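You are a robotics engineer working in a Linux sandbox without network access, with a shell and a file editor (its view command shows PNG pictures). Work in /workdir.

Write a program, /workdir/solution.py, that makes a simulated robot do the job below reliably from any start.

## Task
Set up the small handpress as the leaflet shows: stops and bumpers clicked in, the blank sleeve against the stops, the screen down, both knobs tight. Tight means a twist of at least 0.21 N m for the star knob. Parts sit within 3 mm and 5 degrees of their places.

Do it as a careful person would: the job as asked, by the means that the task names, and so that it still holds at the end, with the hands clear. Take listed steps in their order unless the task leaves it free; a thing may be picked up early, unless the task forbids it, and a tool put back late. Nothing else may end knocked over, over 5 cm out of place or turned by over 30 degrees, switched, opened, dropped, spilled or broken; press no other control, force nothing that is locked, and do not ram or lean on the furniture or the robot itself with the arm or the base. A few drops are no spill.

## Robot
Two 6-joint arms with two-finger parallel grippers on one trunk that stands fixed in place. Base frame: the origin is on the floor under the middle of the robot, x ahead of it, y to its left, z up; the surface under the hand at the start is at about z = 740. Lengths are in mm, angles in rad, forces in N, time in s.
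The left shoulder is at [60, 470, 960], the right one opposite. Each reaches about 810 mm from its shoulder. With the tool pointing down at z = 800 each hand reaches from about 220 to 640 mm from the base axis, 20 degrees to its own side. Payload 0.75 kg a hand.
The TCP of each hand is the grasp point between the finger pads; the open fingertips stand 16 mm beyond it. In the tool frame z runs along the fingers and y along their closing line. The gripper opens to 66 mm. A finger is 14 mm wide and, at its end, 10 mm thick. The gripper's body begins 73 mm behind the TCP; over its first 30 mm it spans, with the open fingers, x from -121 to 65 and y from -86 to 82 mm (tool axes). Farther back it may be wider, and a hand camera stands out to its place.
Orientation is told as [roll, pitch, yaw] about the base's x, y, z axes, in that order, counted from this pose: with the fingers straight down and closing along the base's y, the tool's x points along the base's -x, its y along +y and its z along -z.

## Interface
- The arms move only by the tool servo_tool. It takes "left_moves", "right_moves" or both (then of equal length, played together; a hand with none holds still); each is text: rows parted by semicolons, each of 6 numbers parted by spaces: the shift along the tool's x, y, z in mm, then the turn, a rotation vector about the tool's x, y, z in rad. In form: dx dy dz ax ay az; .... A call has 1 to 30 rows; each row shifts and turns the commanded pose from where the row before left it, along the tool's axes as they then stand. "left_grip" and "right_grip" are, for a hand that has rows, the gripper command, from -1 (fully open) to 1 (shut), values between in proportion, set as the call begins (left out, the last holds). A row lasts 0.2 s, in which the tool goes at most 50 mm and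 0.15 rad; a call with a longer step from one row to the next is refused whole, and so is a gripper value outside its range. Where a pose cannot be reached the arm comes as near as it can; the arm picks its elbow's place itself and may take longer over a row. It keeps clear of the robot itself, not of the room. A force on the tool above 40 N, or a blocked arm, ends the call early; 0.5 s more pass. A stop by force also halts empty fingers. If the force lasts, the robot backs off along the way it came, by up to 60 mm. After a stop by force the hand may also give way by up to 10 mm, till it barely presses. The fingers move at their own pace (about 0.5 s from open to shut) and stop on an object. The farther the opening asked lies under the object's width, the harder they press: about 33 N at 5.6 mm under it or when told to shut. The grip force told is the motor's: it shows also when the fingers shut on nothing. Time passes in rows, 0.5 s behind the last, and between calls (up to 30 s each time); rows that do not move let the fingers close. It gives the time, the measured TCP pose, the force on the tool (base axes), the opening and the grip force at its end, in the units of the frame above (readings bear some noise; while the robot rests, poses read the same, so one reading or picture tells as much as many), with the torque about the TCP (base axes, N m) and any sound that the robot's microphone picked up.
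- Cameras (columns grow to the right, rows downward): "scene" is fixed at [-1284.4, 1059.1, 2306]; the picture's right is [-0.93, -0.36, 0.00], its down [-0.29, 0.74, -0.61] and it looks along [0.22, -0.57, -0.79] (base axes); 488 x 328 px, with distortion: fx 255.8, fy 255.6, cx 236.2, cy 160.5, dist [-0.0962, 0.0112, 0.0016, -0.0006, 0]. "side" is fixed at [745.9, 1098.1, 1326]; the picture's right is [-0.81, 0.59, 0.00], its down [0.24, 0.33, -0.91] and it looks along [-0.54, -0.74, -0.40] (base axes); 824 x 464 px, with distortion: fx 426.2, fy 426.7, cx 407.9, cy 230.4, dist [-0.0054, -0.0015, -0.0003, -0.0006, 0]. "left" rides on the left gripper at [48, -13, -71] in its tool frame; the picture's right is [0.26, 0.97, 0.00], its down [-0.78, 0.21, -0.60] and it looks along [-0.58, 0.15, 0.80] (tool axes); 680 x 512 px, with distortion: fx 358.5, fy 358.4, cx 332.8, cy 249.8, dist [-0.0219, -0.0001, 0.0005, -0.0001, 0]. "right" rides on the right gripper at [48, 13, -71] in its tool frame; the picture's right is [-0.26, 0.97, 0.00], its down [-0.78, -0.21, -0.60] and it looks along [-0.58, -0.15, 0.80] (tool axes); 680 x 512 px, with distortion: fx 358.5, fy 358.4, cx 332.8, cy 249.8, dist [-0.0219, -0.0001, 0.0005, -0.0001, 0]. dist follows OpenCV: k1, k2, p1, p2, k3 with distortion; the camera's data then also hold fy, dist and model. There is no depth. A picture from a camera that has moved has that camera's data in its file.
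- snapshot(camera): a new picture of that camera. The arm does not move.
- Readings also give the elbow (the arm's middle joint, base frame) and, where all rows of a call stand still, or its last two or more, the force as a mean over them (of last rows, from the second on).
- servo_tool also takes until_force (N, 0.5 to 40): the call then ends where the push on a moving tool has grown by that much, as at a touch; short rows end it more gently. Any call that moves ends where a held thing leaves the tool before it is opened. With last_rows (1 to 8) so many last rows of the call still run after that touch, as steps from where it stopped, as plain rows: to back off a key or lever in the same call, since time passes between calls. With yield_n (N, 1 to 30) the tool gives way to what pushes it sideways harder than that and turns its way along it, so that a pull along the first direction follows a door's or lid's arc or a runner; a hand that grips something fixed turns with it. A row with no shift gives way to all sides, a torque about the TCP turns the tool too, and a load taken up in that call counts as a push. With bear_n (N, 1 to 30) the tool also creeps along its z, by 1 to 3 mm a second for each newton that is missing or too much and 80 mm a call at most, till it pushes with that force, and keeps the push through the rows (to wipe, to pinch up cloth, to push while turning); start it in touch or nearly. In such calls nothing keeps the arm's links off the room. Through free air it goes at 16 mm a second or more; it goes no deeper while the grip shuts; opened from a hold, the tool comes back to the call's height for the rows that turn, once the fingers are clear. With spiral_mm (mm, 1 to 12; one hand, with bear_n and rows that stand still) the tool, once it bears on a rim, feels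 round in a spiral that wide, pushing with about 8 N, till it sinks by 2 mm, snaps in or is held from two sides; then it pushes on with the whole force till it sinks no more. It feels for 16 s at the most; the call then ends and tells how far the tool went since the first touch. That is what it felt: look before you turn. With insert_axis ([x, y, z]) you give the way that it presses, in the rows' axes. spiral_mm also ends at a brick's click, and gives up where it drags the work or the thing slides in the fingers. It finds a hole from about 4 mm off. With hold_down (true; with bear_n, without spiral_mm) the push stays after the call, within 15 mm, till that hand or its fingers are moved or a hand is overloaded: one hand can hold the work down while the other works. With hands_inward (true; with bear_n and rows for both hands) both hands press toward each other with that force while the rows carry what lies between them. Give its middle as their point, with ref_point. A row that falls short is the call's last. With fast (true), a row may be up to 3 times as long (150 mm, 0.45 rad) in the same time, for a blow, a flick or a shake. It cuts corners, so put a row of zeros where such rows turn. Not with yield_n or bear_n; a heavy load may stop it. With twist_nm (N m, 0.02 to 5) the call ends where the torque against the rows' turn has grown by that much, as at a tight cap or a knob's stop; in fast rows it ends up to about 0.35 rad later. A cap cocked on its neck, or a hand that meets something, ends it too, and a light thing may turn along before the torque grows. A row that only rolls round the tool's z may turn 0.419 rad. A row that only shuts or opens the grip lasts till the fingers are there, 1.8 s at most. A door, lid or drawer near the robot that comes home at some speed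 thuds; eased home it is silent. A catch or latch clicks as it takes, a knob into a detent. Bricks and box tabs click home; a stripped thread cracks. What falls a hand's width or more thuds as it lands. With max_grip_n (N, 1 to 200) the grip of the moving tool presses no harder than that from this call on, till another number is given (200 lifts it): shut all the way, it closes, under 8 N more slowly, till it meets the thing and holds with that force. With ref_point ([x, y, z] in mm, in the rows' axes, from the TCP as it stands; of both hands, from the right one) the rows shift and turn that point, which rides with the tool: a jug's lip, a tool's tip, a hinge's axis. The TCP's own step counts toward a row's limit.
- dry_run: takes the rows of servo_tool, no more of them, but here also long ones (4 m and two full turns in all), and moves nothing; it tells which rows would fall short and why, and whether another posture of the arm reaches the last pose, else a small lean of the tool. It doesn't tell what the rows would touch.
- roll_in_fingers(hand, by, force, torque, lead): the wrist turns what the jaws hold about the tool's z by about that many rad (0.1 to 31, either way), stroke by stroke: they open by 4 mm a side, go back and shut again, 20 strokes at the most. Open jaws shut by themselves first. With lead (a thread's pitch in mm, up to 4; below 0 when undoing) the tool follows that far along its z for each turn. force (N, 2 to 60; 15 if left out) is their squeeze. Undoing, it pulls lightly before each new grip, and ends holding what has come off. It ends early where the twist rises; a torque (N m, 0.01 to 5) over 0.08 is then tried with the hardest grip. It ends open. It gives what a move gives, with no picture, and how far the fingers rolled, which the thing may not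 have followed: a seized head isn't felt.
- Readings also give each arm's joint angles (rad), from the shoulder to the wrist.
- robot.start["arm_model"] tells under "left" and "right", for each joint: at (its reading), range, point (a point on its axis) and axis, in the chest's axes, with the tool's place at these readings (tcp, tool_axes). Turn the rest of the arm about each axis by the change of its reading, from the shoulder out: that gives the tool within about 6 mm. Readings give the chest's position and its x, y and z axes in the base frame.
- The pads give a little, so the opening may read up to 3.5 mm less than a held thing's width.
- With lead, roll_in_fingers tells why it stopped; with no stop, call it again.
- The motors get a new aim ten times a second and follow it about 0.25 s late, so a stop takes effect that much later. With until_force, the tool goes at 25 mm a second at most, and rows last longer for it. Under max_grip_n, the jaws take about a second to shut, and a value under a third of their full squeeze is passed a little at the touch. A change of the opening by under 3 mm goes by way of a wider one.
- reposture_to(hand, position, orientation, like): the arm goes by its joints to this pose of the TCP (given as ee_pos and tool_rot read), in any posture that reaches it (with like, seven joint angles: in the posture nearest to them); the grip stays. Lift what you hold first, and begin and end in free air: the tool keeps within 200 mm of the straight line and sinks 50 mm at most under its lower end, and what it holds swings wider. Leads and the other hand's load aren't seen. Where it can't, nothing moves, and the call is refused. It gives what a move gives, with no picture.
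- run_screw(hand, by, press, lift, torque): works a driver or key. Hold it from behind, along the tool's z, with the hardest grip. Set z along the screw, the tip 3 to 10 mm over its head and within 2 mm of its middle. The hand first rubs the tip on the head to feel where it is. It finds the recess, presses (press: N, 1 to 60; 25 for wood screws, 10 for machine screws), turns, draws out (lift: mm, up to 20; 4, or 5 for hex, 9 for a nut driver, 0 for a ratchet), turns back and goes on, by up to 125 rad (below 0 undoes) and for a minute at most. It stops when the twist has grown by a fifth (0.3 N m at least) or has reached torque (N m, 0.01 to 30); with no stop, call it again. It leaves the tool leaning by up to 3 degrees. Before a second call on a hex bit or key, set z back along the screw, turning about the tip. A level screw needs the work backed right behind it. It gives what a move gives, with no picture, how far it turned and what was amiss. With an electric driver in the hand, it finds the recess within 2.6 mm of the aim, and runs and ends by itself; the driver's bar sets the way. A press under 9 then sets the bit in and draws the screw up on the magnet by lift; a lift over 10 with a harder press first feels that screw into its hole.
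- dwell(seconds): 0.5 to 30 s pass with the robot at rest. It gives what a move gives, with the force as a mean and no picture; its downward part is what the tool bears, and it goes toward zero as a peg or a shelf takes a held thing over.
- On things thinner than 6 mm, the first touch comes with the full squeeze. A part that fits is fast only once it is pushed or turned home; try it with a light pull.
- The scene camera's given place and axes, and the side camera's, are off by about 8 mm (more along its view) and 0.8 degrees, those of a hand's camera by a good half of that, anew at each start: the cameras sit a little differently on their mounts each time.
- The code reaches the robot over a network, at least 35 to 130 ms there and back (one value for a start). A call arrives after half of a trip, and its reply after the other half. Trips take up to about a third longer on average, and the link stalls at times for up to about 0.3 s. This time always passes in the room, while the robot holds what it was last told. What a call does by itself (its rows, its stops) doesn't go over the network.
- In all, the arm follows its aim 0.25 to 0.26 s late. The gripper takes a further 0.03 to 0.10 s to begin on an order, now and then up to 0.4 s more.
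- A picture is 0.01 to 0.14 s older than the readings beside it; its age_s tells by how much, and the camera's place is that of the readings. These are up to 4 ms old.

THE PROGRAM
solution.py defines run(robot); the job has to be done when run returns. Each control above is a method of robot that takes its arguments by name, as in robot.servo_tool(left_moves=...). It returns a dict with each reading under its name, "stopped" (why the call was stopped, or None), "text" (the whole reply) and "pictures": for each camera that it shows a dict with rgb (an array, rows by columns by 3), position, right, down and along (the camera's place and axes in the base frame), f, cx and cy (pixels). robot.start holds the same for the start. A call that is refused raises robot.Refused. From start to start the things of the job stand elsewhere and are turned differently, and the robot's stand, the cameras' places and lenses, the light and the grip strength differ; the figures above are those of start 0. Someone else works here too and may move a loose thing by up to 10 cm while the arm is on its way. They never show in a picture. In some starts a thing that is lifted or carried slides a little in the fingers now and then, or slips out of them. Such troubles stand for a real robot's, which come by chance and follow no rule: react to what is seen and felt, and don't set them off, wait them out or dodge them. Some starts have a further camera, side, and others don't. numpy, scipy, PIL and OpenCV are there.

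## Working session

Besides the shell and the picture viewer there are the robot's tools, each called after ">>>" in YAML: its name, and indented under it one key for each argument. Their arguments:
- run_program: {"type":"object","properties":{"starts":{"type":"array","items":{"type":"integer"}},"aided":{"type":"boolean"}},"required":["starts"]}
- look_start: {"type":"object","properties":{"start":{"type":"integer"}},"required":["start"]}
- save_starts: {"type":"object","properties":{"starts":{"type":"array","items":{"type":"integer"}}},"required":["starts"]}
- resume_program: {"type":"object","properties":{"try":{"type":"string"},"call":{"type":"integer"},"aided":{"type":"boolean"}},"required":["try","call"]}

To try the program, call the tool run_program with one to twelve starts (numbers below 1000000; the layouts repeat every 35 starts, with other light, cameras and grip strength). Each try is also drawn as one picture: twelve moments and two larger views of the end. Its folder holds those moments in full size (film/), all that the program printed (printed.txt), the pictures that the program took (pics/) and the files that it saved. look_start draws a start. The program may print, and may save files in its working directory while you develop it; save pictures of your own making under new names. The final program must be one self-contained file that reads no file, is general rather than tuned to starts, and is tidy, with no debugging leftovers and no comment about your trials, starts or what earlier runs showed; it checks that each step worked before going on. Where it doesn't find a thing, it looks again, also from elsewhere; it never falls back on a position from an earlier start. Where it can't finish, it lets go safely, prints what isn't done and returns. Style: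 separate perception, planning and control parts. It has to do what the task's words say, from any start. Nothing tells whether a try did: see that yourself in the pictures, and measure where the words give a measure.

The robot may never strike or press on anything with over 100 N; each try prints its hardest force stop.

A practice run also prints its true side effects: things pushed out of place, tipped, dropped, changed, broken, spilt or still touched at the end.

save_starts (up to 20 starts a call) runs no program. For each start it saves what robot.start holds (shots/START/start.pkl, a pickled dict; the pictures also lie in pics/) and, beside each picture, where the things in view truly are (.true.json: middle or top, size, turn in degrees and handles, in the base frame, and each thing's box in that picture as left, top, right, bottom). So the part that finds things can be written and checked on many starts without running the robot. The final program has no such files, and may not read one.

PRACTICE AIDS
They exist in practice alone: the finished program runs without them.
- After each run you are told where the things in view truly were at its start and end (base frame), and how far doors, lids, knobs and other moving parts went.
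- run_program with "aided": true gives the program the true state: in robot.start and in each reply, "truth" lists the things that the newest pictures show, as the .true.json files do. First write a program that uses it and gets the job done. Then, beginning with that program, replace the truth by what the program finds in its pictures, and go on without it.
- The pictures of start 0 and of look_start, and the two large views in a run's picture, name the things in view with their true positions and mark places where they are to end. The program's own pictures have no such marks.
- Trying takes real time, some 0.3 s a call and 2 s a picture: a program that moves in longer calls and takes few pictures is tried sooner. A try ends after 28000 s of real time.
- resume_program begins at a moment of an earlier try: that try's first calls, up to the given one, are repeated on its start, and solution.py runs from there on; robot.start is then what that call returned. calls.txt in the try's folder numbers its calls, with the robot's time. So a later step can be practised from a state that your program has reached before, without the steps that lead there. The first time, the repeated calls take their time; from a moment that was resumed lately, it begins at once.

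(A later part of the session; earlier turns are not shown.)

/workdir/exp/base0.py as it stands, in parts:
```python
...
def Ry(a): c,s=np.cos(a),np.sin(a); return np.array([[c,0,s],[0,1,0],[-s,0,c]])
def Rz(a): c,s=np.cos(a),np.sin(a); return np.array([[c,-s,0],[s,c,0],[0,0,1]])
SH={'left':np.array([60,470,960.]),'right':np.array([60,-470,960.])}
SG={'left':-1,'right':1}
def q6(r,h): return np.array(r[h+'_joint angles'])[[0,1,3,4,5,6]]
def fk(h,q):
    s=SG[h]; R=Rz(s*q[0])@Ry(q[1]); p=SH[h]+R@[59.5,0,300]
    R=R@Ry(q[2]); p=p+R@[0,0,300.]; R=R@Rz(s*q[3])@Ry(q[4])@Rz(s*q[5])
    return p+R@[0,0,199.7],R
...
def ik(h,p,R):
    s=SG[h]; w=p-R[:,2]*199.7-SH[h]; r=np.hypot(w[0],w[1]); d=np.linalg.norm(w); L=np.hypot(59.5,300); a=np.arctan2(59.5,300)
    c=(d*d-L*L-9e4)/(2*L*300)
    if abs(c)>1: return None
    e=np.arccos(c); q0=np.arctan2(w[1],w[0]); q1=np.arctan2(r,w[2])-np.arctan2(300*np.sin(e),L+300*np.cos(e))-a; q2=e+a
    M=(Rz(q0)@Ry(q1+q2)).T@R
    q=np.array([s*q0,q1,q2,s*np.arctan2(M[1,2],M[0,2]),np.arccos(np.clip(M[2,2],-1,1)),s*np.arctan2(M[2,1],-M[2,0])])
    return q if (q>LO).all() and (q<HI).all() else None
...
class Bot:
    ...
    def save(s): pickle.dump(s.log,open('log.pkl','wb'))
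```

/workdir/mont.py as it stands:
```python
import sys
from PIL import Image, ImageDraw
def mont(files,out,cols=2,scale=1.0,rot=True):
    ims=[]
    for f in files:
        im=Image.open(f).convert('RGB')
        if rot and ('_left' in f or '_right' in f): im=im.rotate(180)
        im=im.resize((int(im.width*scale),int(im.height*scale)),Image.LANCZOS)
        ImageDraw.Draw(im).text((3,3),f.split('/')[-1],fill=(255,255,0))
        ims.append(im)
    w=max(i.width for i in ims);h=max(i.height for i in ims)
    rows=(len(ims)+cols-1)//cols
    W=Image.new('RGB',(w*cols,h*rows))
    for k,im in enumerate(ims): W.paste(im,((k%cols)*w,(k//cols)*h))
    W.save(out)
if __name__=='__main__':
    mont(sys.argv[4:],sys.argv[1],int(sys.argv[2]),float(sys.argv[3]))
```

>>> run_program:
  starts: [1,12,21,5]
  aided: true

```text
start 1: the program ran to its end; ended at 96 s after 86 calls; force stops 0; side effects: none; picture: runs/006_start1/film.png
truly, at the start (base frame, mm): press bed middle [472.0, -50.0, 761.0], turned -90.0 degrees; glass platen middle [461.0, 158.0, 762.0], turned -94.0 degrees; blank sleeve middle [475.0, -467.0, 759.0], turned -1.0 degrees; sleeve screen middle [468.0, 363.0, 768.0], turned 86.0 degrees; clamp jaw middle [540.0, -375.0, 752.0], turned 178.0 degrees; clamp jaw middle [506.0, -544.0, 744.0], turned -5.0 degrees; small squeegee middle [601.0, -357.0, 787.0], turned -91.0 degrees; register stop middle [360.0, -308.0, 754.0], turned -96.0 degrees; register stop middle [437.0, -306.0, 754.0], turned -152.0 degrees; register stop middle [412.0, -207.0, 746.0], turned 36.0 degrees; screen bumper middle [497.0, -265.0, 761.0], turned -91.0 degrees; screen bumper middle [520.0, -224.0, 747.0], turned 47.0 degrees; star knob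 middle [415.0, -339.0, 759.0], turned 147.0 degrees; star knob middle [391.0, -392.0, 759.0], turned -91.0 degrees; screen board middle [467.0, 255.0, 749.0], turned -94.0 degrees; screen hinge middle [614.0, -25.0, 775.0], turned to -0.0 degrees (shut 0.0, open 65.0)
truly, at the end (base frame, mm): press bed middle [472.0, -50.0, 761.0], turned -90.0 degrees; glass platen middle [461.0, 158.0, 762.0], turned -94.0 degrees; blank sleeve middle [475.0, -467.0, 759.0], turned -1.0 degrees; sleeve screen middle [468.0, 363.0, 768.0], turned 86.0 degrees; clamp jaw middle [540.0, -375.0, 752.0], turned 178.0 degrees; clamp jaw middle [506.0, -544.0, 744.0], turned -5.0 degrees; small squeegee middle [601.0, -357.0, 787.0], turned -91.0 degrees; register stop middle [360.0, -308.0, 754.0], turned -96.0 degrees; register stop middle [412.0, -207.0, 746.0], turned 36.0 degrees; screen bumper middle [497.0, -265.0, 761.0], turned -91.0 degrees; screen bumper middle [520.0, -224.0, 747.0], turned 47.0 degrees; star knob middle [415.0, -339.0, 759.0], turned 147.0 degrees; star knob middle [391.0, -392.0, 759.0], turned -91.0 degrees; fittings board middle [476.0, -370.0, 754.0], turned -91.0 degrees; green t-shirt middle [498.0, 587.0, 766.0]; screen board middle [467.0, 255.0, 749.0], turned -94.0 degrees
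truly, parts that move: screen hinge turns from 0 (shut) to 65 (open) degrees: -0 at the start, -0 to -0 on the way, -0 at the end
wall 1797845793.2622218
left hand would fall short: row 2 (row 2: the arm is stretched; short by 294.0 mm and 0.0 rad; no clear posture reaches the last pose from here)
wall 1797845932.5061102 139.24388885498047

start 12: the program ran to its end; ended at 99 s after 86 calls; force stops 0; side effects: none; picture: runs/006_start12/film.png
truly, at the start (base frame, mm): press bed middle [520.0, -28.0, 761.0], turned 96.0 degrees; glass platen middle [514.0, 180.0, 762.0], turned -95.0 degrees; blank sleeve middle [526.0, -478.0, 759.0], turned -4.0 degrees; sleeve screen middle [514.0, 349.0, 768.0], turned 76.0 degrees; clamp jaw middle [650.0, -236.0, 744.0], turned -11.0 degrees; clamp jaw middle [598.0, -401.0, 752.0], turned -172.0 degrees; small squeegee middle [658.0, -375.0, 787.0], turned -94.0 degrees; register stop middle [343.0, -201.0, 746.0], turned 0.0 degrees; register stop middle [421.0, -207.0, 746.0], turned -169.0 degrees; register stop middle [477.0, -212.0, 746.0], turned 98.0 degrees; screen bumper middle [559.0, -278.0, 761.0], turned -94.0 degrees; screen bumper middle [565.0, -199.0, 747.0], turned -26.0 degrees; star knob middle [437.0, -315.0, 759.0], turned -6.0 degrees; star knob middle [474.0, -408.0, 759.0], turned 33.0 degrees; screen hinge middle [381.0, -68.0, 775.0], turned to -0.0 degrees (shut 0.0, open 65.0); fittings board middle [532.0, -381.0, 754.0], turned -94.0 degrees
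truly, at the end (base frame, mm): press bed middle [520.0, -28.0, 761.0], turned 96.0 degrees; glass platen middle [514.0, 180.0, 762.0], turned -95.0 degrees; blank sleeve middle [526.0, -478.0, 759.0], turned -4.0 degrees; sleeve screen middle [514.0, 349.0, 768.0], turned 76.0 degrees; clamp jaw middle [650.0, -236.0, 744.0], turned -11.0 degrees; clamp jaw middle [598.0, -401.0, 752.0], turned -172.0 degrees; small squeegee middle [658.0, -375.0, 787.0], turned -94.0 degrees; register stop middle [343.0, -201.0, 746.0], turned 0.0 degrees; register stop middle [421.0, -207.0, 746.0], turned -169.0 degrees; screen bumper middle [559.0, -278.0, 761.0], turned -94.0 degrees; star knob middle [437.0, -315.0, 759.0], turned -6.0 degrees; star knob middle [474.0, -408.0, 759.0], turned 33.0 degrees; fittings board middle [532.0, -381.0, 754.0], turned -94.0 degrees; screen board middle [521.0, 277.0, 749.0], turned -95.0 degrees; green t-shirt middle [548.0, 588.0, 766.0]; screen hinge middle [381.0, -68.0, 775.0], turned to -0.0 degrees (shut 0.0, open 65.0)
truly, parts that move: screen hinge turns from 0 (shut) to 65 (open) degrees: -0 at the start, -0 to -0 on the way, -0 at the end
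wall 1797845789.74274
left hand would fall short: row 2 (row 2: the arm is stretched; short by 268.0 mm and 0.0 rad; no clear posture reaches the last pose from here)
wall 1797845918.9040215 129.16128206253052

start 21: the program ran to its end; ended at 89 s after 86 calls; force stops 0; side effects: none; picture: runs/006_start21/film.png
truly, at the start (base frame, mm): press bed middle [522.0, 0.0, 761.0], turned -90.0 degrees; glass platen middle [525.0, 213.0, 762.0], turned -95.0 degrees; blank sleeve middle [512.0, -407.0, 759.0], turned 0.0 degrees; sleeve screen middle [499.0, 383.0, 768.0], turned 79.0 degrees; clamp jaw middle [488.0, -351.0, 752.0], turned 16.0 degrees; clamp jaw middle [336.0, -343.0, 749.0], turned -68.0 degrees; small squeegee middle [637.0, -295.0, 787.0], turned -90.0 degrees; register stop middle [305.0, 2.0, 746.0], turned -160.0 degrees; register stop middle [442.0, -152.0, 746.0], turned -136.0 degrees; register stop middle [487.0, -164.0, 746.0], turned -105.0 degrees; screen bumper middle [532.0, -205.0, 761.0], turned -90.0 degrees; screen bumper middle [603.0, -160.0, 747.0], turned -58.0 degrees; star knob middle [447.0, -271.0, 759.0], turned -30.0 degrees; star knob middle [427.0, -333.0, 759.0], turned -90.0 degrees; fittings board middle [512.0, -310.0, 754.0], turned -90.0 degrees; screen board middle [535.0, 310.0, 749.0], turned -95.0 degrees
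truly, at the end (base frame, mm): press bed middle [522.0, 0.0, 761.0], turned -90.0 degrees; glass platen middle [525.0, 213.0, 762.0], turned -95.0 degrees; blank sleeve middle [512.0, -407.0, 759.0], turned 0.0 degrees; sleeve screen middle [499.0, 383.0, 768.0], turned 79.0 degrees; clamp jaw middle [488.0, -351.0, 752.0], turned 16.0 degrees; clamp jaw middle [336.0, -343.0, 749.0], turned -68.0 degrees; small squeegee middle [637.0, -295.0, 787.0], turned -90.0 degrees; register stop middle [442.0, -152.0, 746.0], turned -136.0 degrees; register stop middle [487.0, -164.0, 746.0], turned -105.0 degrees; star knob middle [447.0, -271.0, 759.0], turned -30.0 degrees; star knob middle [427.0, -333.0, 759.0], turned -90.0 degrees; fittings board middle [512.0, -310.0, 754.0], turned -90.0 degrees; screen board middle [535.0, 310.0, 749.0], turned -95.0 degrees; green t-shirt middle [548.0, 638.0, 766.0]
truly, parts that move: screen hinge turns from 0 (shut) to 65 (open) degrees: -0 at the start, -0 to -0 on the way, -0 at the end
wall 1797845792.534613
left hand would fall short: row 2 (row 2: the arm is stretched; short by 290.0 mm and 0.0 rad; no clear posture reaches the last pose from here)
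wall 1797845929.0831773 136.54856491088867

start 5: the program ran to its end; ended at 92 s after 86 calls; force stops 0; side effects: none; picture: runs/006_start5/film.png
truly, at the start (base frame, mm): press bed middle [472.0, 0.0, 761.0], turned -90.0 degrees; glass platen middle [441.0, 213.0, 762.0], turned -95.0 degrees; blank sleeve middle [462.0, -407.0, 759.0], turned 0.0 degrees; sleeve screen middle [497.0, 380.0, 768.0], turned -114.0 degrees; clamp jaw middle [415.0, -262.0, 752.0], turned -148.0 degrees; clamp jaw middle [488.0, -476.0, 744.0], turned -91.0 degrees; small squeegee middle [587.0, -295.0, 787.0], turned -90.0 degrees; register stop middle [324.0, -161.0, 746.0], turned 156.0 degrees; register stop middle [408.0, -161.0, 746.0], turned -16.0 degrees; register stop middle [432.0, -205.0, 760.0], turned -90.0 degrees; screen bumper middle [476.0, -154.0, 747.0], turned -50.0 degrees; screen bumper middle [532.0, -205.0, 761.0], turned -90.0 degrees; star knob middle [355.0, -230.0, 759.0], turned 75.0 degrees; star knob middle [358.0, -349.0, 759.0], turned 57.0 degrees; fittings board middle [462.0, -310.0, 754.0], turned -90.0 degrees; screen hinge middle [614.0, 25.0, 775.0], turned to -0.0 degrees (shut 0.0, open 65.0)
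truly, at the end (base frame, mm): press bed middle [472.0, 0.0, 761.0], turned -90.0 degrees; glass platen middle [441.0, 213.0, 762.0], turned -95.0 degrees; blank sleeve middle [462.0, -407.0, 759.0], turned 0.0 degrees; sleeve screen middle [497.0, 380.0, 768.0], turned -114.0 degrees; clamp jaw middle [415.0, -262.0, 752.0], turned -148.0 degrees; clamp jaw middle [488.0, -476.0, 744.0], turned -91.0 degrees; small squeegee middle [587.0, -295.0, 787.0], turned -90.0 degrees; register stop middle [408.0, -161.0, 746.0], turned -16.0 degrees; register stop middle [432.0, -205.0, 760.0], turned -90.0 degrees; screen bumper middle [476.0, -154.0, 747.0], turned -50.0 degrees; star knob middle [355.0, -230.0, 759.0], turned 75.0 degrees; star knob middle [358.0, -349.0, 759.0], turned 57.0 degrees; screen board middle [450.0, 309.0, 749.0], turned -95.0 degrees; fittings board middle [462.0, -310.0, 754.0], turned -90.0 degrees; green t-shirt middle [498.0, 638.0, 766.0]
truly, parts that move: screen hinge turns from 0 (shut) to 65 (open) degrees: -0 at the start, -0 to -0 on the way, -0 at the end
wall 1797845791.754657
left hand would fall short: row 2 (row 2: the arm is stretched; short by 306.0 mm and 0.0 rad; no clear posture reaches the last pose from here)
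wall 1797845928.2482395 136.49358320236206
```

```bash
cd /workdir; ls runs; for r in runs/00[6-9]*; do cat $r/printed.txt; done
```

```text
003_start12
004_start0
005_start1
006_start1
006_start12
006_start21
006_start5
wall 1797845793.2622218
left hand would fall short: row 2 (row 2: the arm is stretched; short by 294.0 mm and 0.0 rad; no clear posture reaches the last pose from here)
wall 1797845932.5061102 139.24388885498047
wall 1797845789.74274
left hand would fall short: row 2 (row 2: the arm is stretched; short by 268.0 mm and 0.0 rad; no clear posture reaches the last pose from here)
wall 1797845918.9040215 129.16128206253052
wall 1797845792.534613
left hand would fall short: row 2 (row 2: the arm is stretched; short by 290.0 mm and 0.0 rad; no clear posture reaches the last pose from here)
wall 1797845929.0831773 136.54856491088867
wall 1797845791.754657
left hand would fall short: row 2 (row 2: the arm is stretched; short by 306.0 mm and 0.0 rad; no clear posture reaches the last pose from here)
wall 1797845928.2482395 136.49358320236206
```

```bash
cd /workdir
python3 - <<'E'
import pickle
from PIL import Image
L=pickle.load(open('runs/006_start1/log.pkl','rb'))
F=[l for l in L if l['tag']=='finger']
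W=Image.new('RGB',(680*2,512*2))
for k,i in enumerate([0,3,4,6]):
    l=F[i]; print(l['h'],l['r'][l['h']+'_gripper_width'],l['r'][l['h']+'_finger_force'])
    import numpy as np
    a=(255*(l['pic']['rgb']/255.)**0.6).astype('uint8')
    W.paste(Image.fromarray(a),((k%2)*680,(k//2)*512))
W.save('v/a.png')
print([l['r'][l['h']+'_gripper_width'] for l in F]); print(F[0]['snap'].keys())
E
```

```text
left 65.9 0.0
left 0.1 26.3
right 65.8 0.1
right 23.1 0.0
[65.9, 42.9, 23.2, 0.1, 65.8, 42.8, 23.1, 0.0]
dict_keys(['stopped', 'text', 'taken', 'truth'])
```

View /workdir/v/a.png

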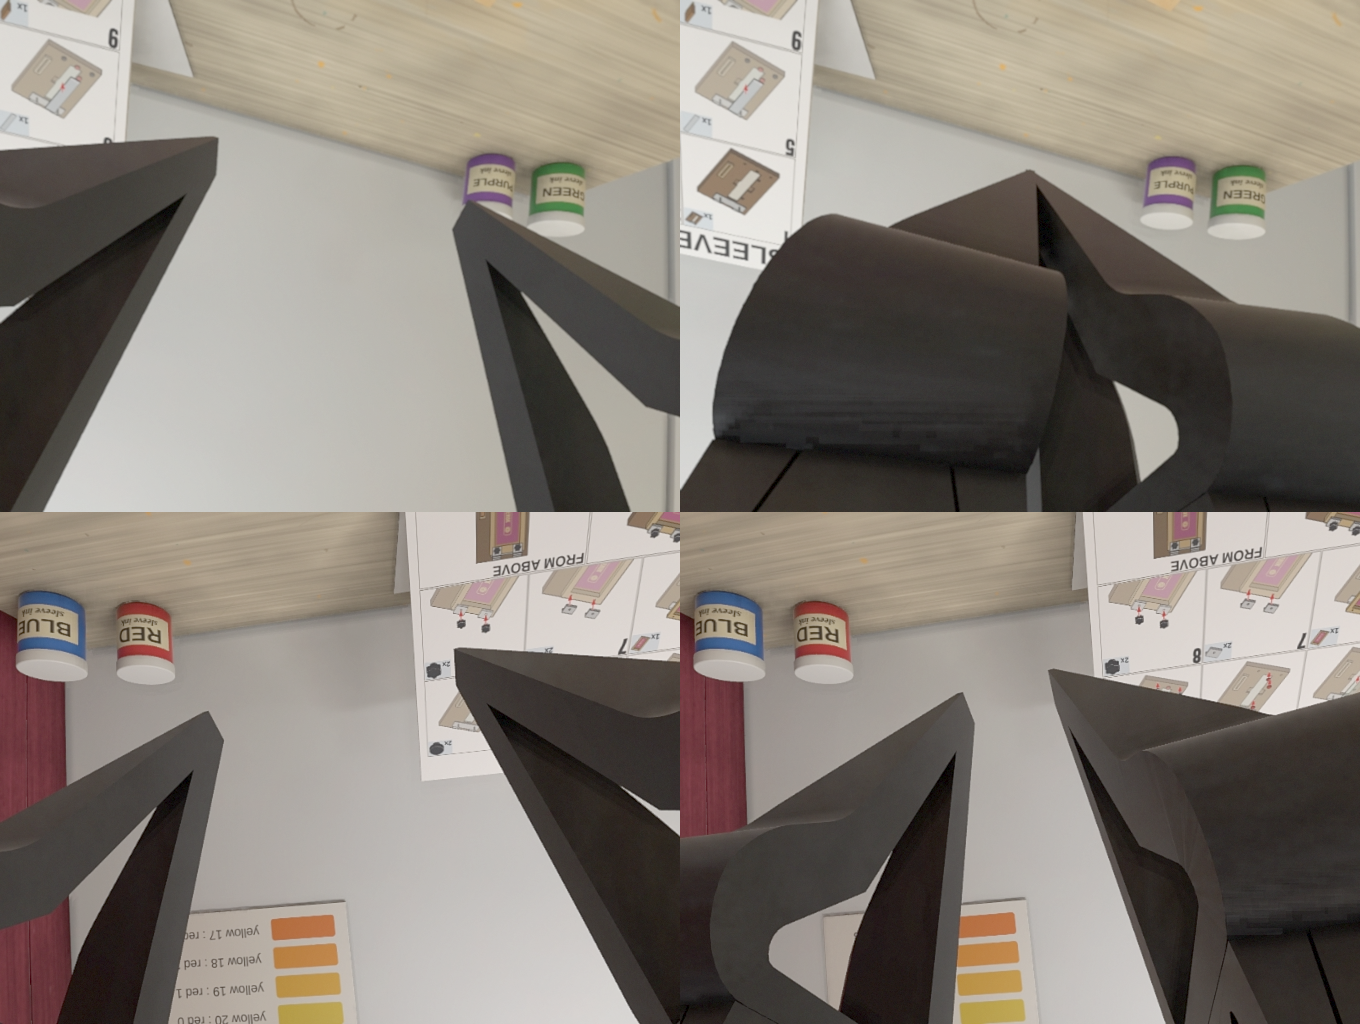

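```bash
cd /workdir; cat > exp/sfm.py <<'E'
import sys,pickle,cv2,numpy as np
sys.path.insert(0,'/workdir/exp')
from base0 import *
from scipy.optimize import least_squares
from scipy.sparse import lil_matrix, coo_matrix
import scipy.sparse as sp, scipy.sparse.linalg as spl
run=sys.argv[1]
L=pickle.load(open(f'runs/{run}/log.pkl','rb'))
V=[l for l in L if l['tag']=='view']
mask={}
for h in SH:
    ims=np.array([cv2.cvtColor(l['pic']['rgb'],cv2.COLOR_RGB2GRAY) for l in L if l['h']==h and l['r'][h+'_gripper_width']>64])
    mask[h]=cv2.erode(((ims.max(0)>70)*255).astype('uint8'),np.ones((15,15)))
sift=cv2.SIFT_create(3000,contrastThreshold=0.012)
def K(p): return np.array([[p['f'],0,p['cx']],[0,p['fy'],p['cy']],[0,0,1]])
F=[]
for l in V:
    p=l['pic']; g=cv2.cvtColor(p['rgb'],cv2.COLOR_RGB2GRAY); g=cv2.createCLAHE(2,(4,4)).apply(g)
    kp,de=sift.detectAndCompute(g,mask[l['h']]); px=np.array([k.pt for k in kp])-0.25
    de=np.sqrt(de/de.sum(1,keepdims=True))
    n=cv2.undistortPoints(px[:,None],K(p),p['dist'])[:,0]
    R=np.c_[p['right'],p['down'],p['along']]; R=Rot.from_matrix(R).as_matrix()
    d=np.c_[n,np.ones(len(n))]@R.T; t=(760-p['position'][2])/np.minimum(d[:,2],-1e-3); W=p['position']+d*t[:,None]
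    ok=(W[:,0]>270)&(W[:,0]<720)&(abs(W[:,1])<600)
    F.append(dict(px=px[ok],n=n[ok],de=de[ok].astype('float32'),W=W[ok],R=R,c=p['position'].copy()))
par={}
def find(a):
    while par.setdefault(a,a)!=a: par[a]=par[par[a]]; a=par[a]
    return a
for i in range(len(F)):
  for j in range(i):
    a,b=F[i],F[j]
    D=2-2*a['de']@b['de'].T; G=np.linalg.norm(a['W'][:,None]-b['W'][None],axis=2); D[G>70]=9
    o=np.argsort(D,1)[:,:2]; d=np.take_along_axis(D,o,1); ok=(d[:,0]<0.65*np.minimum(d[:,1],0.5))&(D.argmin(0)[o[:,0]]==np.arange(len(D)))
    ia=np.where(ok)[0]; ib=o[ok,0]
    if len(ia)<15: continue
    E,inl=cv2.findEssentialMat(a['n'][ia],b['n'][ib],np.eye(3),cv2.RANSAC,0.999,1.0/358)
    if inl is None or inl.sum()<12: continue
    for x,y in zip(ia[inl[:,0]>0],ib[inl[:,0]>0]): par[find((i,x))]=find((j,y))
tr={}
for k in list(par): tr.setdefault(find(k),[]).append(k)
tr=[t for t in tr.values() if len(t)>=3 and len({a for a,b in t})==len(t)]
ci=np.array([a for t in tr for a,b in t]); pi=np.array([k for k,t in enumerate(tr) for _ in t]); px=np.array([F[a]['px'][b] for t in tr for a,b in t])
X=np.array([np.mean([F[a]['W'][b] for a,b in t],0) for t in tr]); Rs=np.array([f['R'] for f in F]); C=np.array([f['c'] for f in F]); C0=C.copy(); Rs0=Rs.copy()
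hi=np.array([l['h']=='right' for l in V]).astype(int); p=V[0]['pic']; I=np.array([[p['f'],p['cx'],p['cy'],p['dist'][0]]]*2); I0=I.copy()
print(len(tr),'tracks; per cam',np.bincount(ci))
def proj(Xc,I):
    x,y=Xc[:,0]/Xc[:,2],Xc[:,1]/Xc[:,2]; r2=x*x+y*y; k=1+I[:,3]*r2-0.0001*r2*r2; p1,p2=0.0005,-0.0001
    return np.c_[I[:,0]*(x*k+2*p1*x*y+p2*(r2+2*x*x))+I[:,1],(I[:,0]-0.1)*(y*k+p1*(r2+2*y*y)+2*p2*x*y)+I[:,2]]
nc=len(F);N=len(ci)
for it in range(40):
    Xc=np.einsum('nji,nj->ni',Rs[ci],X[pi]-C[ci]); Ii=I[hi[ci]]; r=proj(Xc,Ii)-px; e=np.linalg.norm(r,axis=1)
    s=max(0.5,20*0.75**it); w=1/np.sqrt(1+(e/s)**2)/0.4
    Jx=np.stack([(proj(Xc+np.eye(3)[k]*1e-3,Ii)-px-r)/1e-3 for k in range(3)],2); JI=np.stack([(proj(Xc,Ii+np.eye(4)[k]*1e-4)-px-r)/1e-4 for k in range(4)],2)
    JX=Jx@Rs[ci].transpose(0,2,1); Jr=Jx@np.stack([np.cross(Xc,np.eye(3)[k]) for k in range(3)],2)
    J=np.concatenate([Jr,-JX,JI,JX],2)*w[:,None,None]
    cols=np.concatenate([ci[:,None]*6+np.arange(6),nc*6+hi[ci][:,None]*4+np.arange(4),nc*6+8+pi[:,None]*3+np.arange(3)],1)
    A=coo_matrix((J.ravel(),(np.repeat(np.arange(2*N),13),np.repeat(cols[:,None],2,1).ravel())),shape=(2*N,nc*6+8+3*len(X))).tocsr()
    pw=np.r_[np.tile([1/0.1**2]*3+[1/20.**2]*3,nc),np.tile([1/3.**2,1/3.**2,1/3.**2,1/0.01**2] if it>15 else [1e6,1e6,1e6,1e12],2),np.full(3*len(X),1e-4)]
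    pr=np.r_[np.c_[Rot.from_matrix(Rs0.transpose(0,2,1)@Rs).as_rotvec(),C-C0].ravel(),(I-I0).ravel(),np.zeros(3*len(X))]
    H=(A.T@A+sp.diags(pw)).tocsc(); d=spl.spsolve(H,-(A.T@(r*w[:,None]).ravel()+pw*pr))
    dc=d[:nc*6].reshape(-1,6); Rs=Rs@Rot.from_rotvec(dc[:,:3]).as_matrix(); C=C+dc[:,3:]; I=I+d[nc*6:nc*6+8].reshape(2,4); X=X+d[nc*6+8:].reshape(-1,3)
print('median err',np.median(e),(e<1).mean(),'I',I,I0[0], I[:,3]*1000)
good=np.bincount(pi,e<1)>=3
pickle.dump(dict(Rs=Rs,C=C,I=I,X=X[good],n=np.bincount(ci,e<1)),open(f'runs/{run}/sfm.pkl','wb'))
print(np.bincount(ci,e<1))
E
for s in 1 12; do python3 exp/sfm.py 006_start$s & done; wait; for s in 21 5; do python3 exp/sfm.py 006_start$s & done; wait
```

```text
1420 tracks; per cam [498 214 385 301 349 312 416 316 303 270 195 309   2   4  57   5 310  53 343 179 113 236 299 222 333 373 342 235  77  92 101  39]
median err 0.25924174190463634 0.8363311822051352 I [[358.47 332.03 249.54  -0.02]
 [358.35 332.2  249.28  -0.02]] [358.5  332.8  249.8   -0.02] [-21.93 -21.46]
[421. 172. 319. 247. 303. 256. 341. 272. 251. 232. 166. 252.   2.   3.  48.   5. 248.  38. 303. 154.  87. 209. 262. 190. 281. 319. 295. 191.  50.  69.  74.  31.]
1361 tracks; per cam [312 320 338 384 191 136 217 183 247 292 269 367  95  30  51  51 246 349 169 139 319  34 341 377 189 135 316 184  53  86  43  81]
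median err 0.2666598858470486 0.8276283618581907 I [[358.36 331.91 249.75  -0.02]
 [358.08 332.53 249.11  -0.02]] [358.5  332.8  249.8   -0.02] [-21.81 -22.08]
[257. 279. 293. 313. 145. 108. 192. 140. 200. 233. 226. 313.  68.  25.  43.  32. 185. 285. 137. 106. 281.  29. 298. 318. 156. 115. 264. 156.  45.  71.  39.  64.]
1234 tracks; per cam [245 293 316 281 173 258 265 297 211 144 269 170  51   9  47  39 155 204 165 171 210 294 284 214 114 206 181 251  21  40  39  39]
median err 0.2693405630301879 0.8161244695898161 I [[357.89 332.48 248.5   -0.02]
 [357.7  332.52 248.88  -0.02]] [358.5  332.8  249.8   -0.02] [-22.91 -21.91]
[204. 239. 254. 241. 140. 226. 210. 244. 165. 114. 228. 136.  43.   3.  42.  38. 123. 168. 131. 144. 166. 245. 223. 177.  90. 160. 140. 205.  18.  34.  35.  30.]
1506 tracks; per cam [196 411 379 413 277 262 495 249 155 134 157 508 126 117  81  90 134 259 248 307  97 334 263 270 317 312 338 177  32  29  24  45]
median err 0.27802029646922694 0.8094250967385296 I [[358.17 332.2  248.42  -0.02]
 [358.87 332.51 249.47  -0.02]] [358.5  332.8  249.8   -0.02] [-20.94 -20.88]
[161. 348. 316. 326. 222. 206. 411. 200. 132.  98. 120. 404.  94.  92.  67.  64. 109. 214. 201. 259.  73. 259. 217. 228. 259. 256. 280. 141.  20.  25.  23.  32.]
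```

```bash
cd /workdir; cat > exp/al.py <<'E'
import sys,pickle,cv2,numpy as np
sys.path.insert(0,'/workdir/exp')
from base0 import *
def load(run):
    L=pickle.load(open(f'runs/{run}/log.pkl','rb')); V=[l for l in L if l['tag']=='view']; S=pickle.load(open(f'runs/{run}/sfm.pkl','rb'))
    mask={}
    for h in SH:
        ims=np.array([cv2.cvtColor(l['pic']['rgb'],cv2.COLOR_RGB2GRAY) for l in L if l['h']==h and l['r'][h+'_gripper_width']>64])
        mask[h]=cv2.erode(((ims.max(0)>70)*255).astype('uint8'),np.ones((7,7)))
    bed=[t for l in V for t in l['snap']['truth'] if t['name']=='press bed'][0]
    return V,S,mask,bed
def proj(P,R,c,I):
    Xc=(P-c)@R; z=np.maximum(Xc[...,2],1); x,y=Xc[...,0]/z,Xc[...,1]/z; r2=np.minimum(x*x+y*y,3); k=1+I[3]*r2-0.0001*r2*r2; p1,p2=0.0005,-0.0001
    return np.stack([I[0]*(x*k+2*p1*x*y+p2*(r2+2*x*x))+I[1],(I[0]-0.1)*(y*k+p1*(r2+2*y*y)+2*p2*x*y)+I[2]],-1)
def ortho(V,S,mask,xs,ys,z,sel=None):
    P=np.stack([*np.meshgrid(xs,ys),np.full((len(ys),len(xs)),z)],-1); out=[]
    for i,l in enumerate(V):
        if S['n'][i]<20 or (sel is not None and i not in sel): continue
        uv=proj(P,S['Rs'][i],S['C'][i],S['I'][int(l['h']=='right')]).astype('float32')
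        im=cv2.remap(l['pic']['rgb'],uv,None,cv2.INTER_CUBIC).astype('float32'); m=cv2.remap(mask[l['h']],uv,None,cv2.INTER_NEAREST)
        im[m==0]=np.nan; out.append(im)
    import warnings; warnings.simplefilter('ignore')
    return np.nan_to_num(np.nanmedian(out,0)).clip(0,255).astype('uint8')
def apply(S,s,R,t):
    S['X']=s*S['X']@R.T+t; S['C']=s*S['C']@R.T+t; S['Rs']=R@S['Rs']
if __name__=='__main__':
  ref=None
  for run in sys.argv[1:]:
    V,S,mask,bed=load(run)
    c=np.array(bed['centre']); Rb=Rz(np.radians(bed['yaw']+90))
    apply(S,1,Rb.T,-Rb.T@[c[0],c[1],740])
    X=S['X']; ok=(abs(X[:,0])<160)&(abs(X[:,1])<100)
    w=ok*1.
    for it in range(30):
        A=np.c_[X[:,:2],np.ones(len(X))]; co=np.linalg.lstsq(A*w[:,None],X[:,2]*w,rcond=None)[0]; w=ok/np.sqrt(1+((A@co-X[:,2])/max(0.3,5*0.8**it))**2)
    n=np.array([-co[0],-co[1],1]);n/=np.linalg.norm(n); R=Rot.from_rotvec(np.cross(n,[0,0,1])).as_matrix()
    apply(S,1,R,-R@[0,0,co[2]]); print(run,'plane',co)
    xs=np.arange(-210,210,0.5);ys=np.arange(-150,150,0.5)
    o=ortho(V,S,mask,xs,ys,0); g=cv2.GaussianBlur(o.astype('float32'),(0,0),1); g=np.log(g+10)
    gx=np.linalg.norm(cv2.Sobel(g,-1,1,0),axis=2);gy=np.linalg.norm(cv2.Sobel(g,-1,0,1),axis=2)
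    from scipy.ndimage import map_coordinates as mc
    from scipy.optimize import minimize, differential_evolution
    u=np.linspace(-1,1,200)
    def cost(p):
        s=0
        for Q,G in ((np.c_[u*0+180,u*115],gx),(np.c_[u*0-180,u*115],gx),(np.c_[u*175,u*0+120],gy),(np.c_[u*175,u*0-120],gy)):
            Q=p[3]*Q@Rz(p[2])[:2,:2].T+p[:2]; s+=np.sqrt(mc(G,[(Q[:,1]+150)*2,(Q[:,0]+210)*2],order=1)).mean()
        return -s
    p=differential_evolution(cost,[(-22,22),(-22,22),(-.06,.06),(.96,1.04)],seed=1,tol=1e-4,popsize=40).x; print(p,p[2:]*1000)
    R=Rz(-p[2]); apply(S,1/p[3],R,-R@[p[0],p[1],0]/p[3])
    pickle.dump(S,open(f'runs/{run}/sfm_bed.pkl','wb'))
    h,e=np.histogram(S['X'][:,2],np.arange(-30,30,0.5)); print([(float(a+.25),int(b)) for a,b in zip(e,h) if b>8])
    o=ortho(V,S,mask,np.arange(-200,200,1/3),np.arange(-140,140,1/3),0); cv2.imwrite(f'v/ortho_{run}.png',o[::-1,:,::-1])
E
python3 exp/al.py 006_start1 006_start12 & python3 exp/al.py 006_start21 006_start5; wait
```

```text
006_start21 plane [ 0.01 -0.02 33.44]
[-0.59 -6.65  0.    0.99] [  3.54 992.61]
[(-29.75, 9), (-12.25, 15), (-8.25, 9), (-1.25, 18), (-0.75, 58), (-0.25, 243), (0.25, 223), (0.75, 57), (1.25, 14), (1.75, 10), (7.75, 9)]
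006_start5 plane [ 0.01 -0.01 27.68]
[-2.96  2.96  0.03  1.02] [  27.22 1017.4 ]
[(-29.75, 13), (-29.25, 22), (-28.75, 12), (-28.25, 12), (-27.25, 9), (-22.25, 11), (-21.75, 11), (-12.25, 10), (-11.75, 9), (-9.75, 9), (-8.25, 9), (-2.25, 10), (-1.75, 13), (-1.25, 25), (-0.75, 47), (-0.25, 268), (0.25, 257), (0.75, 46), (1.25, 13), (1.75, 9), (7.75, 9)]
```

View /workdir/v/ortho_006_start1.png

```text
The path /workdir/v/ortho_006_start1.png does not exist. Please provide a valid path.
```

```bash
cd /workdir; python3 exp/al.py 006_start1; python3 exp/al.py 006_start12; ls v
```

```text
006_start1 plane [-0.02  0.01 25.7 ]
[-4.24 11.77 -0.02  1.01] [ -17.19 1008.75]
[(-29.75, 14), (-28.75, 9), (-21.75, 10), (-21.25, 9), (-9.75, 9), (-6.25, 13), (-1.75, 11), (-1.25, 25), (-0.75, 50), (-0.25, 225), (0.25, 244), (0.75, 57), (1.25, 23), (1.75, 9), (7.75, 9)]
006_start12 plane [ 0.   -0.   30.33]
[ 0.12  2.8  -0.01  1.  ] [ -9.53 999.8 ]
[(-29.75, 19), (-29.25, 9), (-28.75, 15), (-28.25, 10), (-27.75, 10), (-22.25, 15), (-2.75, 9), (-2.25, 12), (-1.75, 9), (-1.25, 25), (-0.75, 65), (-0.25, 259), (0.25, 270), (0.75, 65), (1.25, 19), (1.75, 12), (2.75, 9)]
a.png
b.png
m0.png
m1.png
m2.png
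m3.png
ortho_006_start1.png
ortho_006_start12.png
ortho_006_start21.png
ortho_006_start5.png
```

View /workdir/v/ortho_006_start1.png

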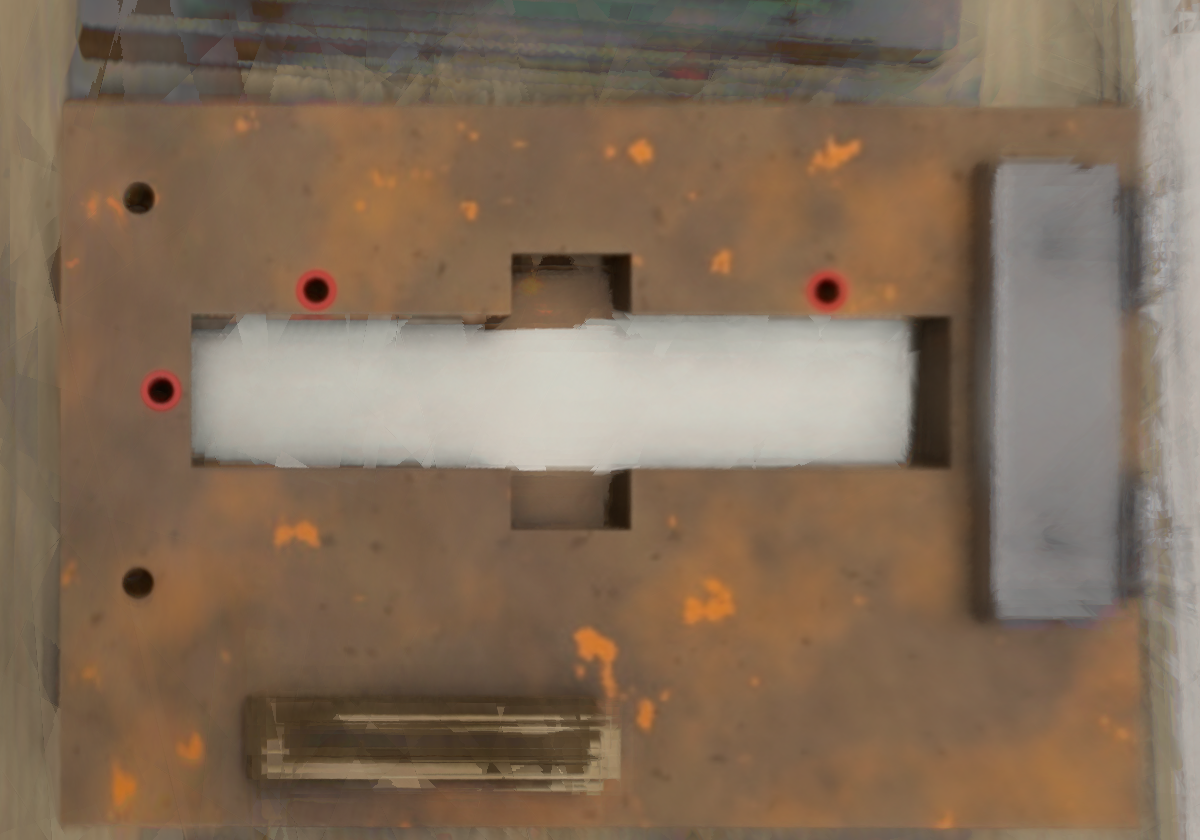

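```bash
cd /workdir; cat > exp/al2.py <<'E'
from al import *
for run in sys.argv[1:]:
    V,S,mask,bed=load(run); S=pickle.load(open(f'runs/{run}/sfm_bed.pkl','rb'))
    o=cv2.imread(f'v/ortho_{run}.png')[::-1].astype(float); g=o.sum(2)
    M=np.array([[-146,25],[-95,58],[75,58],[-154,89],[-154,-39.]])
    best=max(((-sum(g[int((y+dy+140)*3),int((x+200)*3)] for x,y in M),dy) for dy in np.arange(-25,25)))[1]
    Q=[]
    for x,y in M:
        c=np.array([(x+200)*3,(y+best+140)*3])
        for it in range(4):
            u,v=np.meshgrid(np.arange(-19,20)+int(c[0]),np.arange(-19,20)+int(c[1])); red=o[v,u,2]; w=(red<0.5*(np.percentile(red,90)+np.percentile(red,15))+12)&(np.hypot(u-c[0],v-c[1])<19); c=np.array([u[w].mean(),v[w].mean()])
        Q.append(c/3-[200,140])
    Q=np.array(Q); A,_=cv2.estimateAffinePartial2D(Q,M,method=cv2.LMEDS); s=np.hypot(*A[:,0]); print(run,s,(Q@A[:,:2].T+A[:,2]).ravel())
    R=np.eye(3);R[:2,:2]=A[:,:2]/s; apply(S,s,R,np.r_[A[:,2],0]); pickle.dump(S,open(f'runs/{run}/sfm_bed2.pkl','wb'))
E
python3 exp/al2.py 006_start1 006_start12 006_start21 006_start5
cat > exp/armerr.py <<'E'
from al import *
from scipy.optimize import least_squares
for run in sys.argv[1:]:
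    V,S,mask,bed=load(run); S=pickle.load(open(f'runs/{run}/sfm_bed2.pkl','rb'))
    c=np.array(bed['centre']); apply(S,1,Rz(np.radians(bed['yaw']+90)),np.r_[c[:2],770])
    for h in SH:
        idx=[i for i,l in enumerate(V) if l['h']==h and S['n'][i]>60]
        Q=np.array([q6(V[i]['r'],h) for i in idx]); 
        P=[V[i]['pic'] for i in idx]; Rn=[np.c_[p['right'],p['down'],p['along']] for p in P]
        Rm=Rot.from_matrix([fk(h,q)[1].T@R for q,R in zip(Q,Rn)]).mean().as_matrix(); cm=np.mean([fk(h,q)[1].T@(p['position']-fk(h,q)[0]) for q,p in zip(Q,P)],0)
        QC=np.array([ik(h,*V[i]['cmd']) for i in idx])
        def grav(q):
            s=SG[h]; R=Rz(s*q[0]); A=[R[:,2]*s]; O=[SH[h]]; R=R@Ry(q[1]); A.append(R[:,1]);O.append(SH[h]); e=SH[h]+R@[59.5,0,300]; R=R@Ry(q[2]);A.append(R[:,1]);O.append(e); w=e+R[:,2]*300; A.append(s*R[:,2]);O.append(w); R=R@Rz(s*q[3]);A.append(R[:,1]);O.append(w); R=R@Ry(q[4]);A.append(s*R[:,2]);O.append(w); R=R@Rz(s*q[5])
            ms=[(0.8,(SH[h]+e)/2,1),(0.75,(e+w)/2,2),(0.9,w+R@[-8,0,85],5)]
            return np.array([sum(m*9.81*np.cross(p-O[j],[0,0,-1])@A[j]/1000 for m,p,k in ms if k>=j) for j in range(6)])
        G=np.array([grav(q) for q in Q])
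        def res(x,mode):
            out=[]
            for q,i,g,qc in zip(Q,idx,G,QC):
                dq=x[:6].copy()
                if mode>=1: dq=dq+x[12:18]*g
                if mode>=2: dq=dq+x[18:24]*np.tanh(g/0.05)
                p,R=fk(h,q+dq); 
                out.append(np.r_[p+R@(cm+x[6:9])-S['C'][i],Rot.from_matrix(R@Rot.from_rotvec(x[9:12]).as_matrix()@Rm@S['Rs'][i].T).as_rotvec()*200])
            return np.r_[np.ravel(out),x[:6]/0.05,x[6:9]/4,x[9:12]/0.006,x[12:]/0.03]
        n=len(idx)*6
        r=res(np.zeros(24),0)[:n].reshape(-1,6); print(run,h,len(idx),'raw mean',r.mean(0)*[1,1,1,.286,.286,.286],'sd',r.std(0)*[1,1,1,.286,.286,.286])
        for mode in (0,1,2):
            f=least_squares(res,np.zeros(24),args=(mode,)); x=f.x; r=f.fun[:n].reshape(-1,6)
            print('  ',mode,'sd',r.std(0)*[1,1,1,.286,.286,.286],'off',np.round(x[:6]*1000),'cam',np.round(x[6:9],1),np.round(x[9:12]*1000),np.round(x[12:18]*1000) if mode else '',np.round(x[18:]*1000) if mode>1 else '')
E
python3 exp/armerr.py 006_start1 006_start12 006_start21 006_start5
```

```text
006_start1 0.9971071805983407 [-146.4    24.91  -94.85   58.31   74.98   58.02 -153.72   88.78 -154.01  -39.02]
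006_start12 0.9974524618696181 [-146.64   24.95  -94.99   58.29   75.07   57.94 -153.72   88.75 -153.73  -38.93]
006_start21 0.9962497105450868 [-146.43   24.86  -94.89   58.2    75.08   58.03 -153.79   88.73 -153.97  -38.82]
006_start5 0.9981362733797301 [-146.37   24.96  -94.89   58.31   75.03   58.01 -153.76   88.7  -154.    -38.98]
006_start1 left 13 raw mean [-5.45  0.41 -1.84 -0.02 -1.63 -0.6 ] sd [2.64 2.11 0.81 0.78 0.35 0.42]
   0 sd [0.47 0.69 0.74 0.14 0.12 0.07] off [-14.   2.  -7.  30.  23. -14.] cam [-4.8 -0.7  1.5] [-0.  3.  0.]  
   1 sd [0.49 0.61 0.56 0.13 0.11 0.04] off [-14.   8.   9.  31.  23. -15.] cam [-4.6 -0.7  1. ] [-1.  4.  0.] [ 0. -1. -5. -7.  2.  5.] 
   2 sd [0.46 0.59 0.56 0.13 0.11 0.05] off [-14.   6.   6.  30.  23. -15.] cam [-4.6 -0.7  1. ] [-1.  4.  0.] [ 0. -1. -5. -1.  4.  0.] [ 0.  2.  2. -2. -1.  4.]
006_start1 right 13 raw mean [ 1.05 -6.36  2.16  2.39  4.19 -5.96] sd [1.73 1.52 1.88 0.7  0.63 0.55]
   0 sd [1.02 1.01 0.57 0.13 0.17 0.14] off [ 36.   4.   5. -82. -30. -31.] cam [-3.   0.5 -0.3] [ 3. -5. -1.]  
   1 sd [0.9  1.05 0.6  0.14 0.17 0.13] off [ 36.  -0.  15. -81. -29. -31.] cam [-3.1  0.6 -0.2] [ 3. -6. -1.] [ 0.  1. -3.  3.  2. -1.] 
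   2 sd [0.9  1.06 0.61 0.13 0.17 0.13] off [ 36.  -0.  11. -81. -29. -31.] cam [-3.1  0.6 -0.2] [ 3. -6. -1.] [ 0.  1. -3. -0.  4. -0.] [ 0. -0.  4.  1. -1. -3.]
006_start12 left 12 raw mean [ 8.72 -0.65 -3.59  2.13  0.39  0.92] sd [1.97 1.04 1.06 0.36 0.72 0.65]
   0 sd [0.76 1.41 1.23 0.19 0.18 0.1 ] off [  2.  -8.  16.  28. -47. -18.] cam [ 5.8  0.6 -6.3] [-6. -3.  0.]  
   1 sd [0.7  1.38 1.05 0.2  0.14 0.1 ] off [  3. -20. -26.  25. -47. -16.] cam [ 5.3  0.5 -4.9] [-6. -3.  0.] [ 0.  1. 12. 13. -0. -5.] 
   2 sd [0.71 1.35 1.05 0.2  0.14 0.09] off [  3. -15. -22.  24. -37. -16.] cam [ 5.3  0.6 -4.8] [-6. -3.  0.] [-0.  1. 13.  7.  1. -0.] [  0.  -5.  -8.   2. -11.  -2.]
006_start12 right 13 raw mean [-6.89 -3.2   5.17 -0.1  -0.02  0.28] sd [2.58 4.7  1.53 0.11 0.11 0.11]
   0 sd [0.59 0.41 0.39 0.1  0.05 0.07] off [ 1. -1. -3. -1.  4.  7.] cam [-6.  -2.9  9. ] [ 0. -1.  0.]  
   1 sd [0.49 0.49 0.33 0.09 0.06 0.06] off [ 1. -0. 12. -0.  4.  6.] cam [-6.  -2.9  9. ] [ 0. -2.  0.] [-0.  0. -4.  1.  1.  1.] 
   2 sd [0.48 0.49 0.32 0.09 0.06 0.06] off [ 1. -0.  9. -0.  5.  6.] cam [-6.  -2.9  9. ] [ 0. -2.  0.] [ 0.  0. -4.  3.  1. -0.] [-0. -0.  3. -1. -1.  1.]
006_start21 left 12 raw mean [ 0.65 -3.66 -2.33 -0.87  0.63  2.24] sd [2.21 0.65 0.85 0.35 0.66 0.31]
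   0 sd [0.37 0.36 0.79 0.09 0.08 0.08] off [  2.   1.   1.   1.  -4. -43.] cam [ 1.6  1.5 -4.1] [-4.  6.  0.]  
   1 sd [0.35 0.39 0.77 0.09 0.07 0.08] off [  2.  -1.  -1.   1.  -5. -43.] cam [ 1.6  1.5 -3.9] [-4.  6.  0.] [ 0.  0.  1. -1.  4.  2.] 
   2 sd [0.34 0.39 0.77 0.09 0.07 0.09] off [  2.  -1.  -0.   1.  -5. -43.] cam [ 1.6  1.5 -3.9] [-4.  6.  0.] [ 0.  0.  1. -3.  4.  0.] [-0. -0. -0.  1. -0.  2.]
006_start21 right 12 raw mean [ 1.7  -2.55 -2.13  0.33 -0.55  2.09] sd [2.31 1.01 0.42 0.61 1.01 0.57]
   0 sd [0.43 0.54 0.46 0.05 0.08 0.07] off [  2.   6.  -9. -14.  19.  48.] cam [-1.8  1.5 -2. ] [ 4. -2.  0.]  
   1 sd [0.45 0.51 0.44 0.05 0.07 0.07] off [  3.   6.   4. -14.  19.  48.] cam [-1.5  1.5 -2. ] [ 4. -1.  0.] [ 0.  0. -4. -5. -1. -1.] 
   2 sd [0.44 0.51 0.45 0.04 0.07 0.07] off [  3.   4.   3. -14.  20.  48.] cam [-1.5  1.5 -2. ] [ 4. -1.  0.] [-0.  0. -4. -7.  1. -0.] [ 0.  1.  1.  1. -1. -2.]
006_start5 left 16 raw mean [-5.7   5.52 -0.87 -2.95  1.89  4.26] sd [2.38 2.8  1.91 0.31 0.75 0.82]
   0 sd [0.71 0.61 0.8  0.07 0.08 0.07] off [ 20.   7.  -9. -58.   9. -37.] cam [-8.8  0.8  0.1] [-0.  7.  1.]  
   1 sd [0.74 0.58 0.67 0.08 0.09 0.07] off [ 19.  13. -11. -58.   9. -37.] cam [-8.9  0.7 -0.2] [-1.  6.  1.] [ 0. -1.  0.  5.  4.  3.] 
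   2 sd [0.73 0.58 0.66 0.08 0.1  0.06] off [ 19.  10.  -8. -58.   9. -38.] cam [-8.9  0.7 -0.2] [-1.  6.  1.] [-0. -1.  0.  8.  6.  0.] [-0.  4. -3. -1. -0.  4.]
006_start5 right 12 raw mean [-5.26 -0.88  1.97  1.09 -2.12  2.23] sd [5.32 2.53 1.41 0.85 0.64 0.93]
   0 sd [0.57 0.71 0.97 0.13 0.12 0.07] off [-16.  11. -18.  15.  47.  14.] cam [-4.3  3.1  3.2] [ 0.  7. -0.]  
   1 sd [0.51 0.69 0.52 0.15 0.11 0.06] off [-16.  25.  -4.  16.  47.  14.] cam [-4.2  3.1  3. ] [ 1.  7. -0.] [-0. -1. -4. -6.  2.  2.] 
   2 sd [0.5  0.68 0.53 0.15 0.12 0.05] off [-16.  18.  -3.  16.  47.  14.] cam [-4.2  3.2  2.9] [ 1.  7. -0.] [ 0. -1. -4. -5. -2.  0.] [-0.  6. -1. -1.  1.  3.]
```

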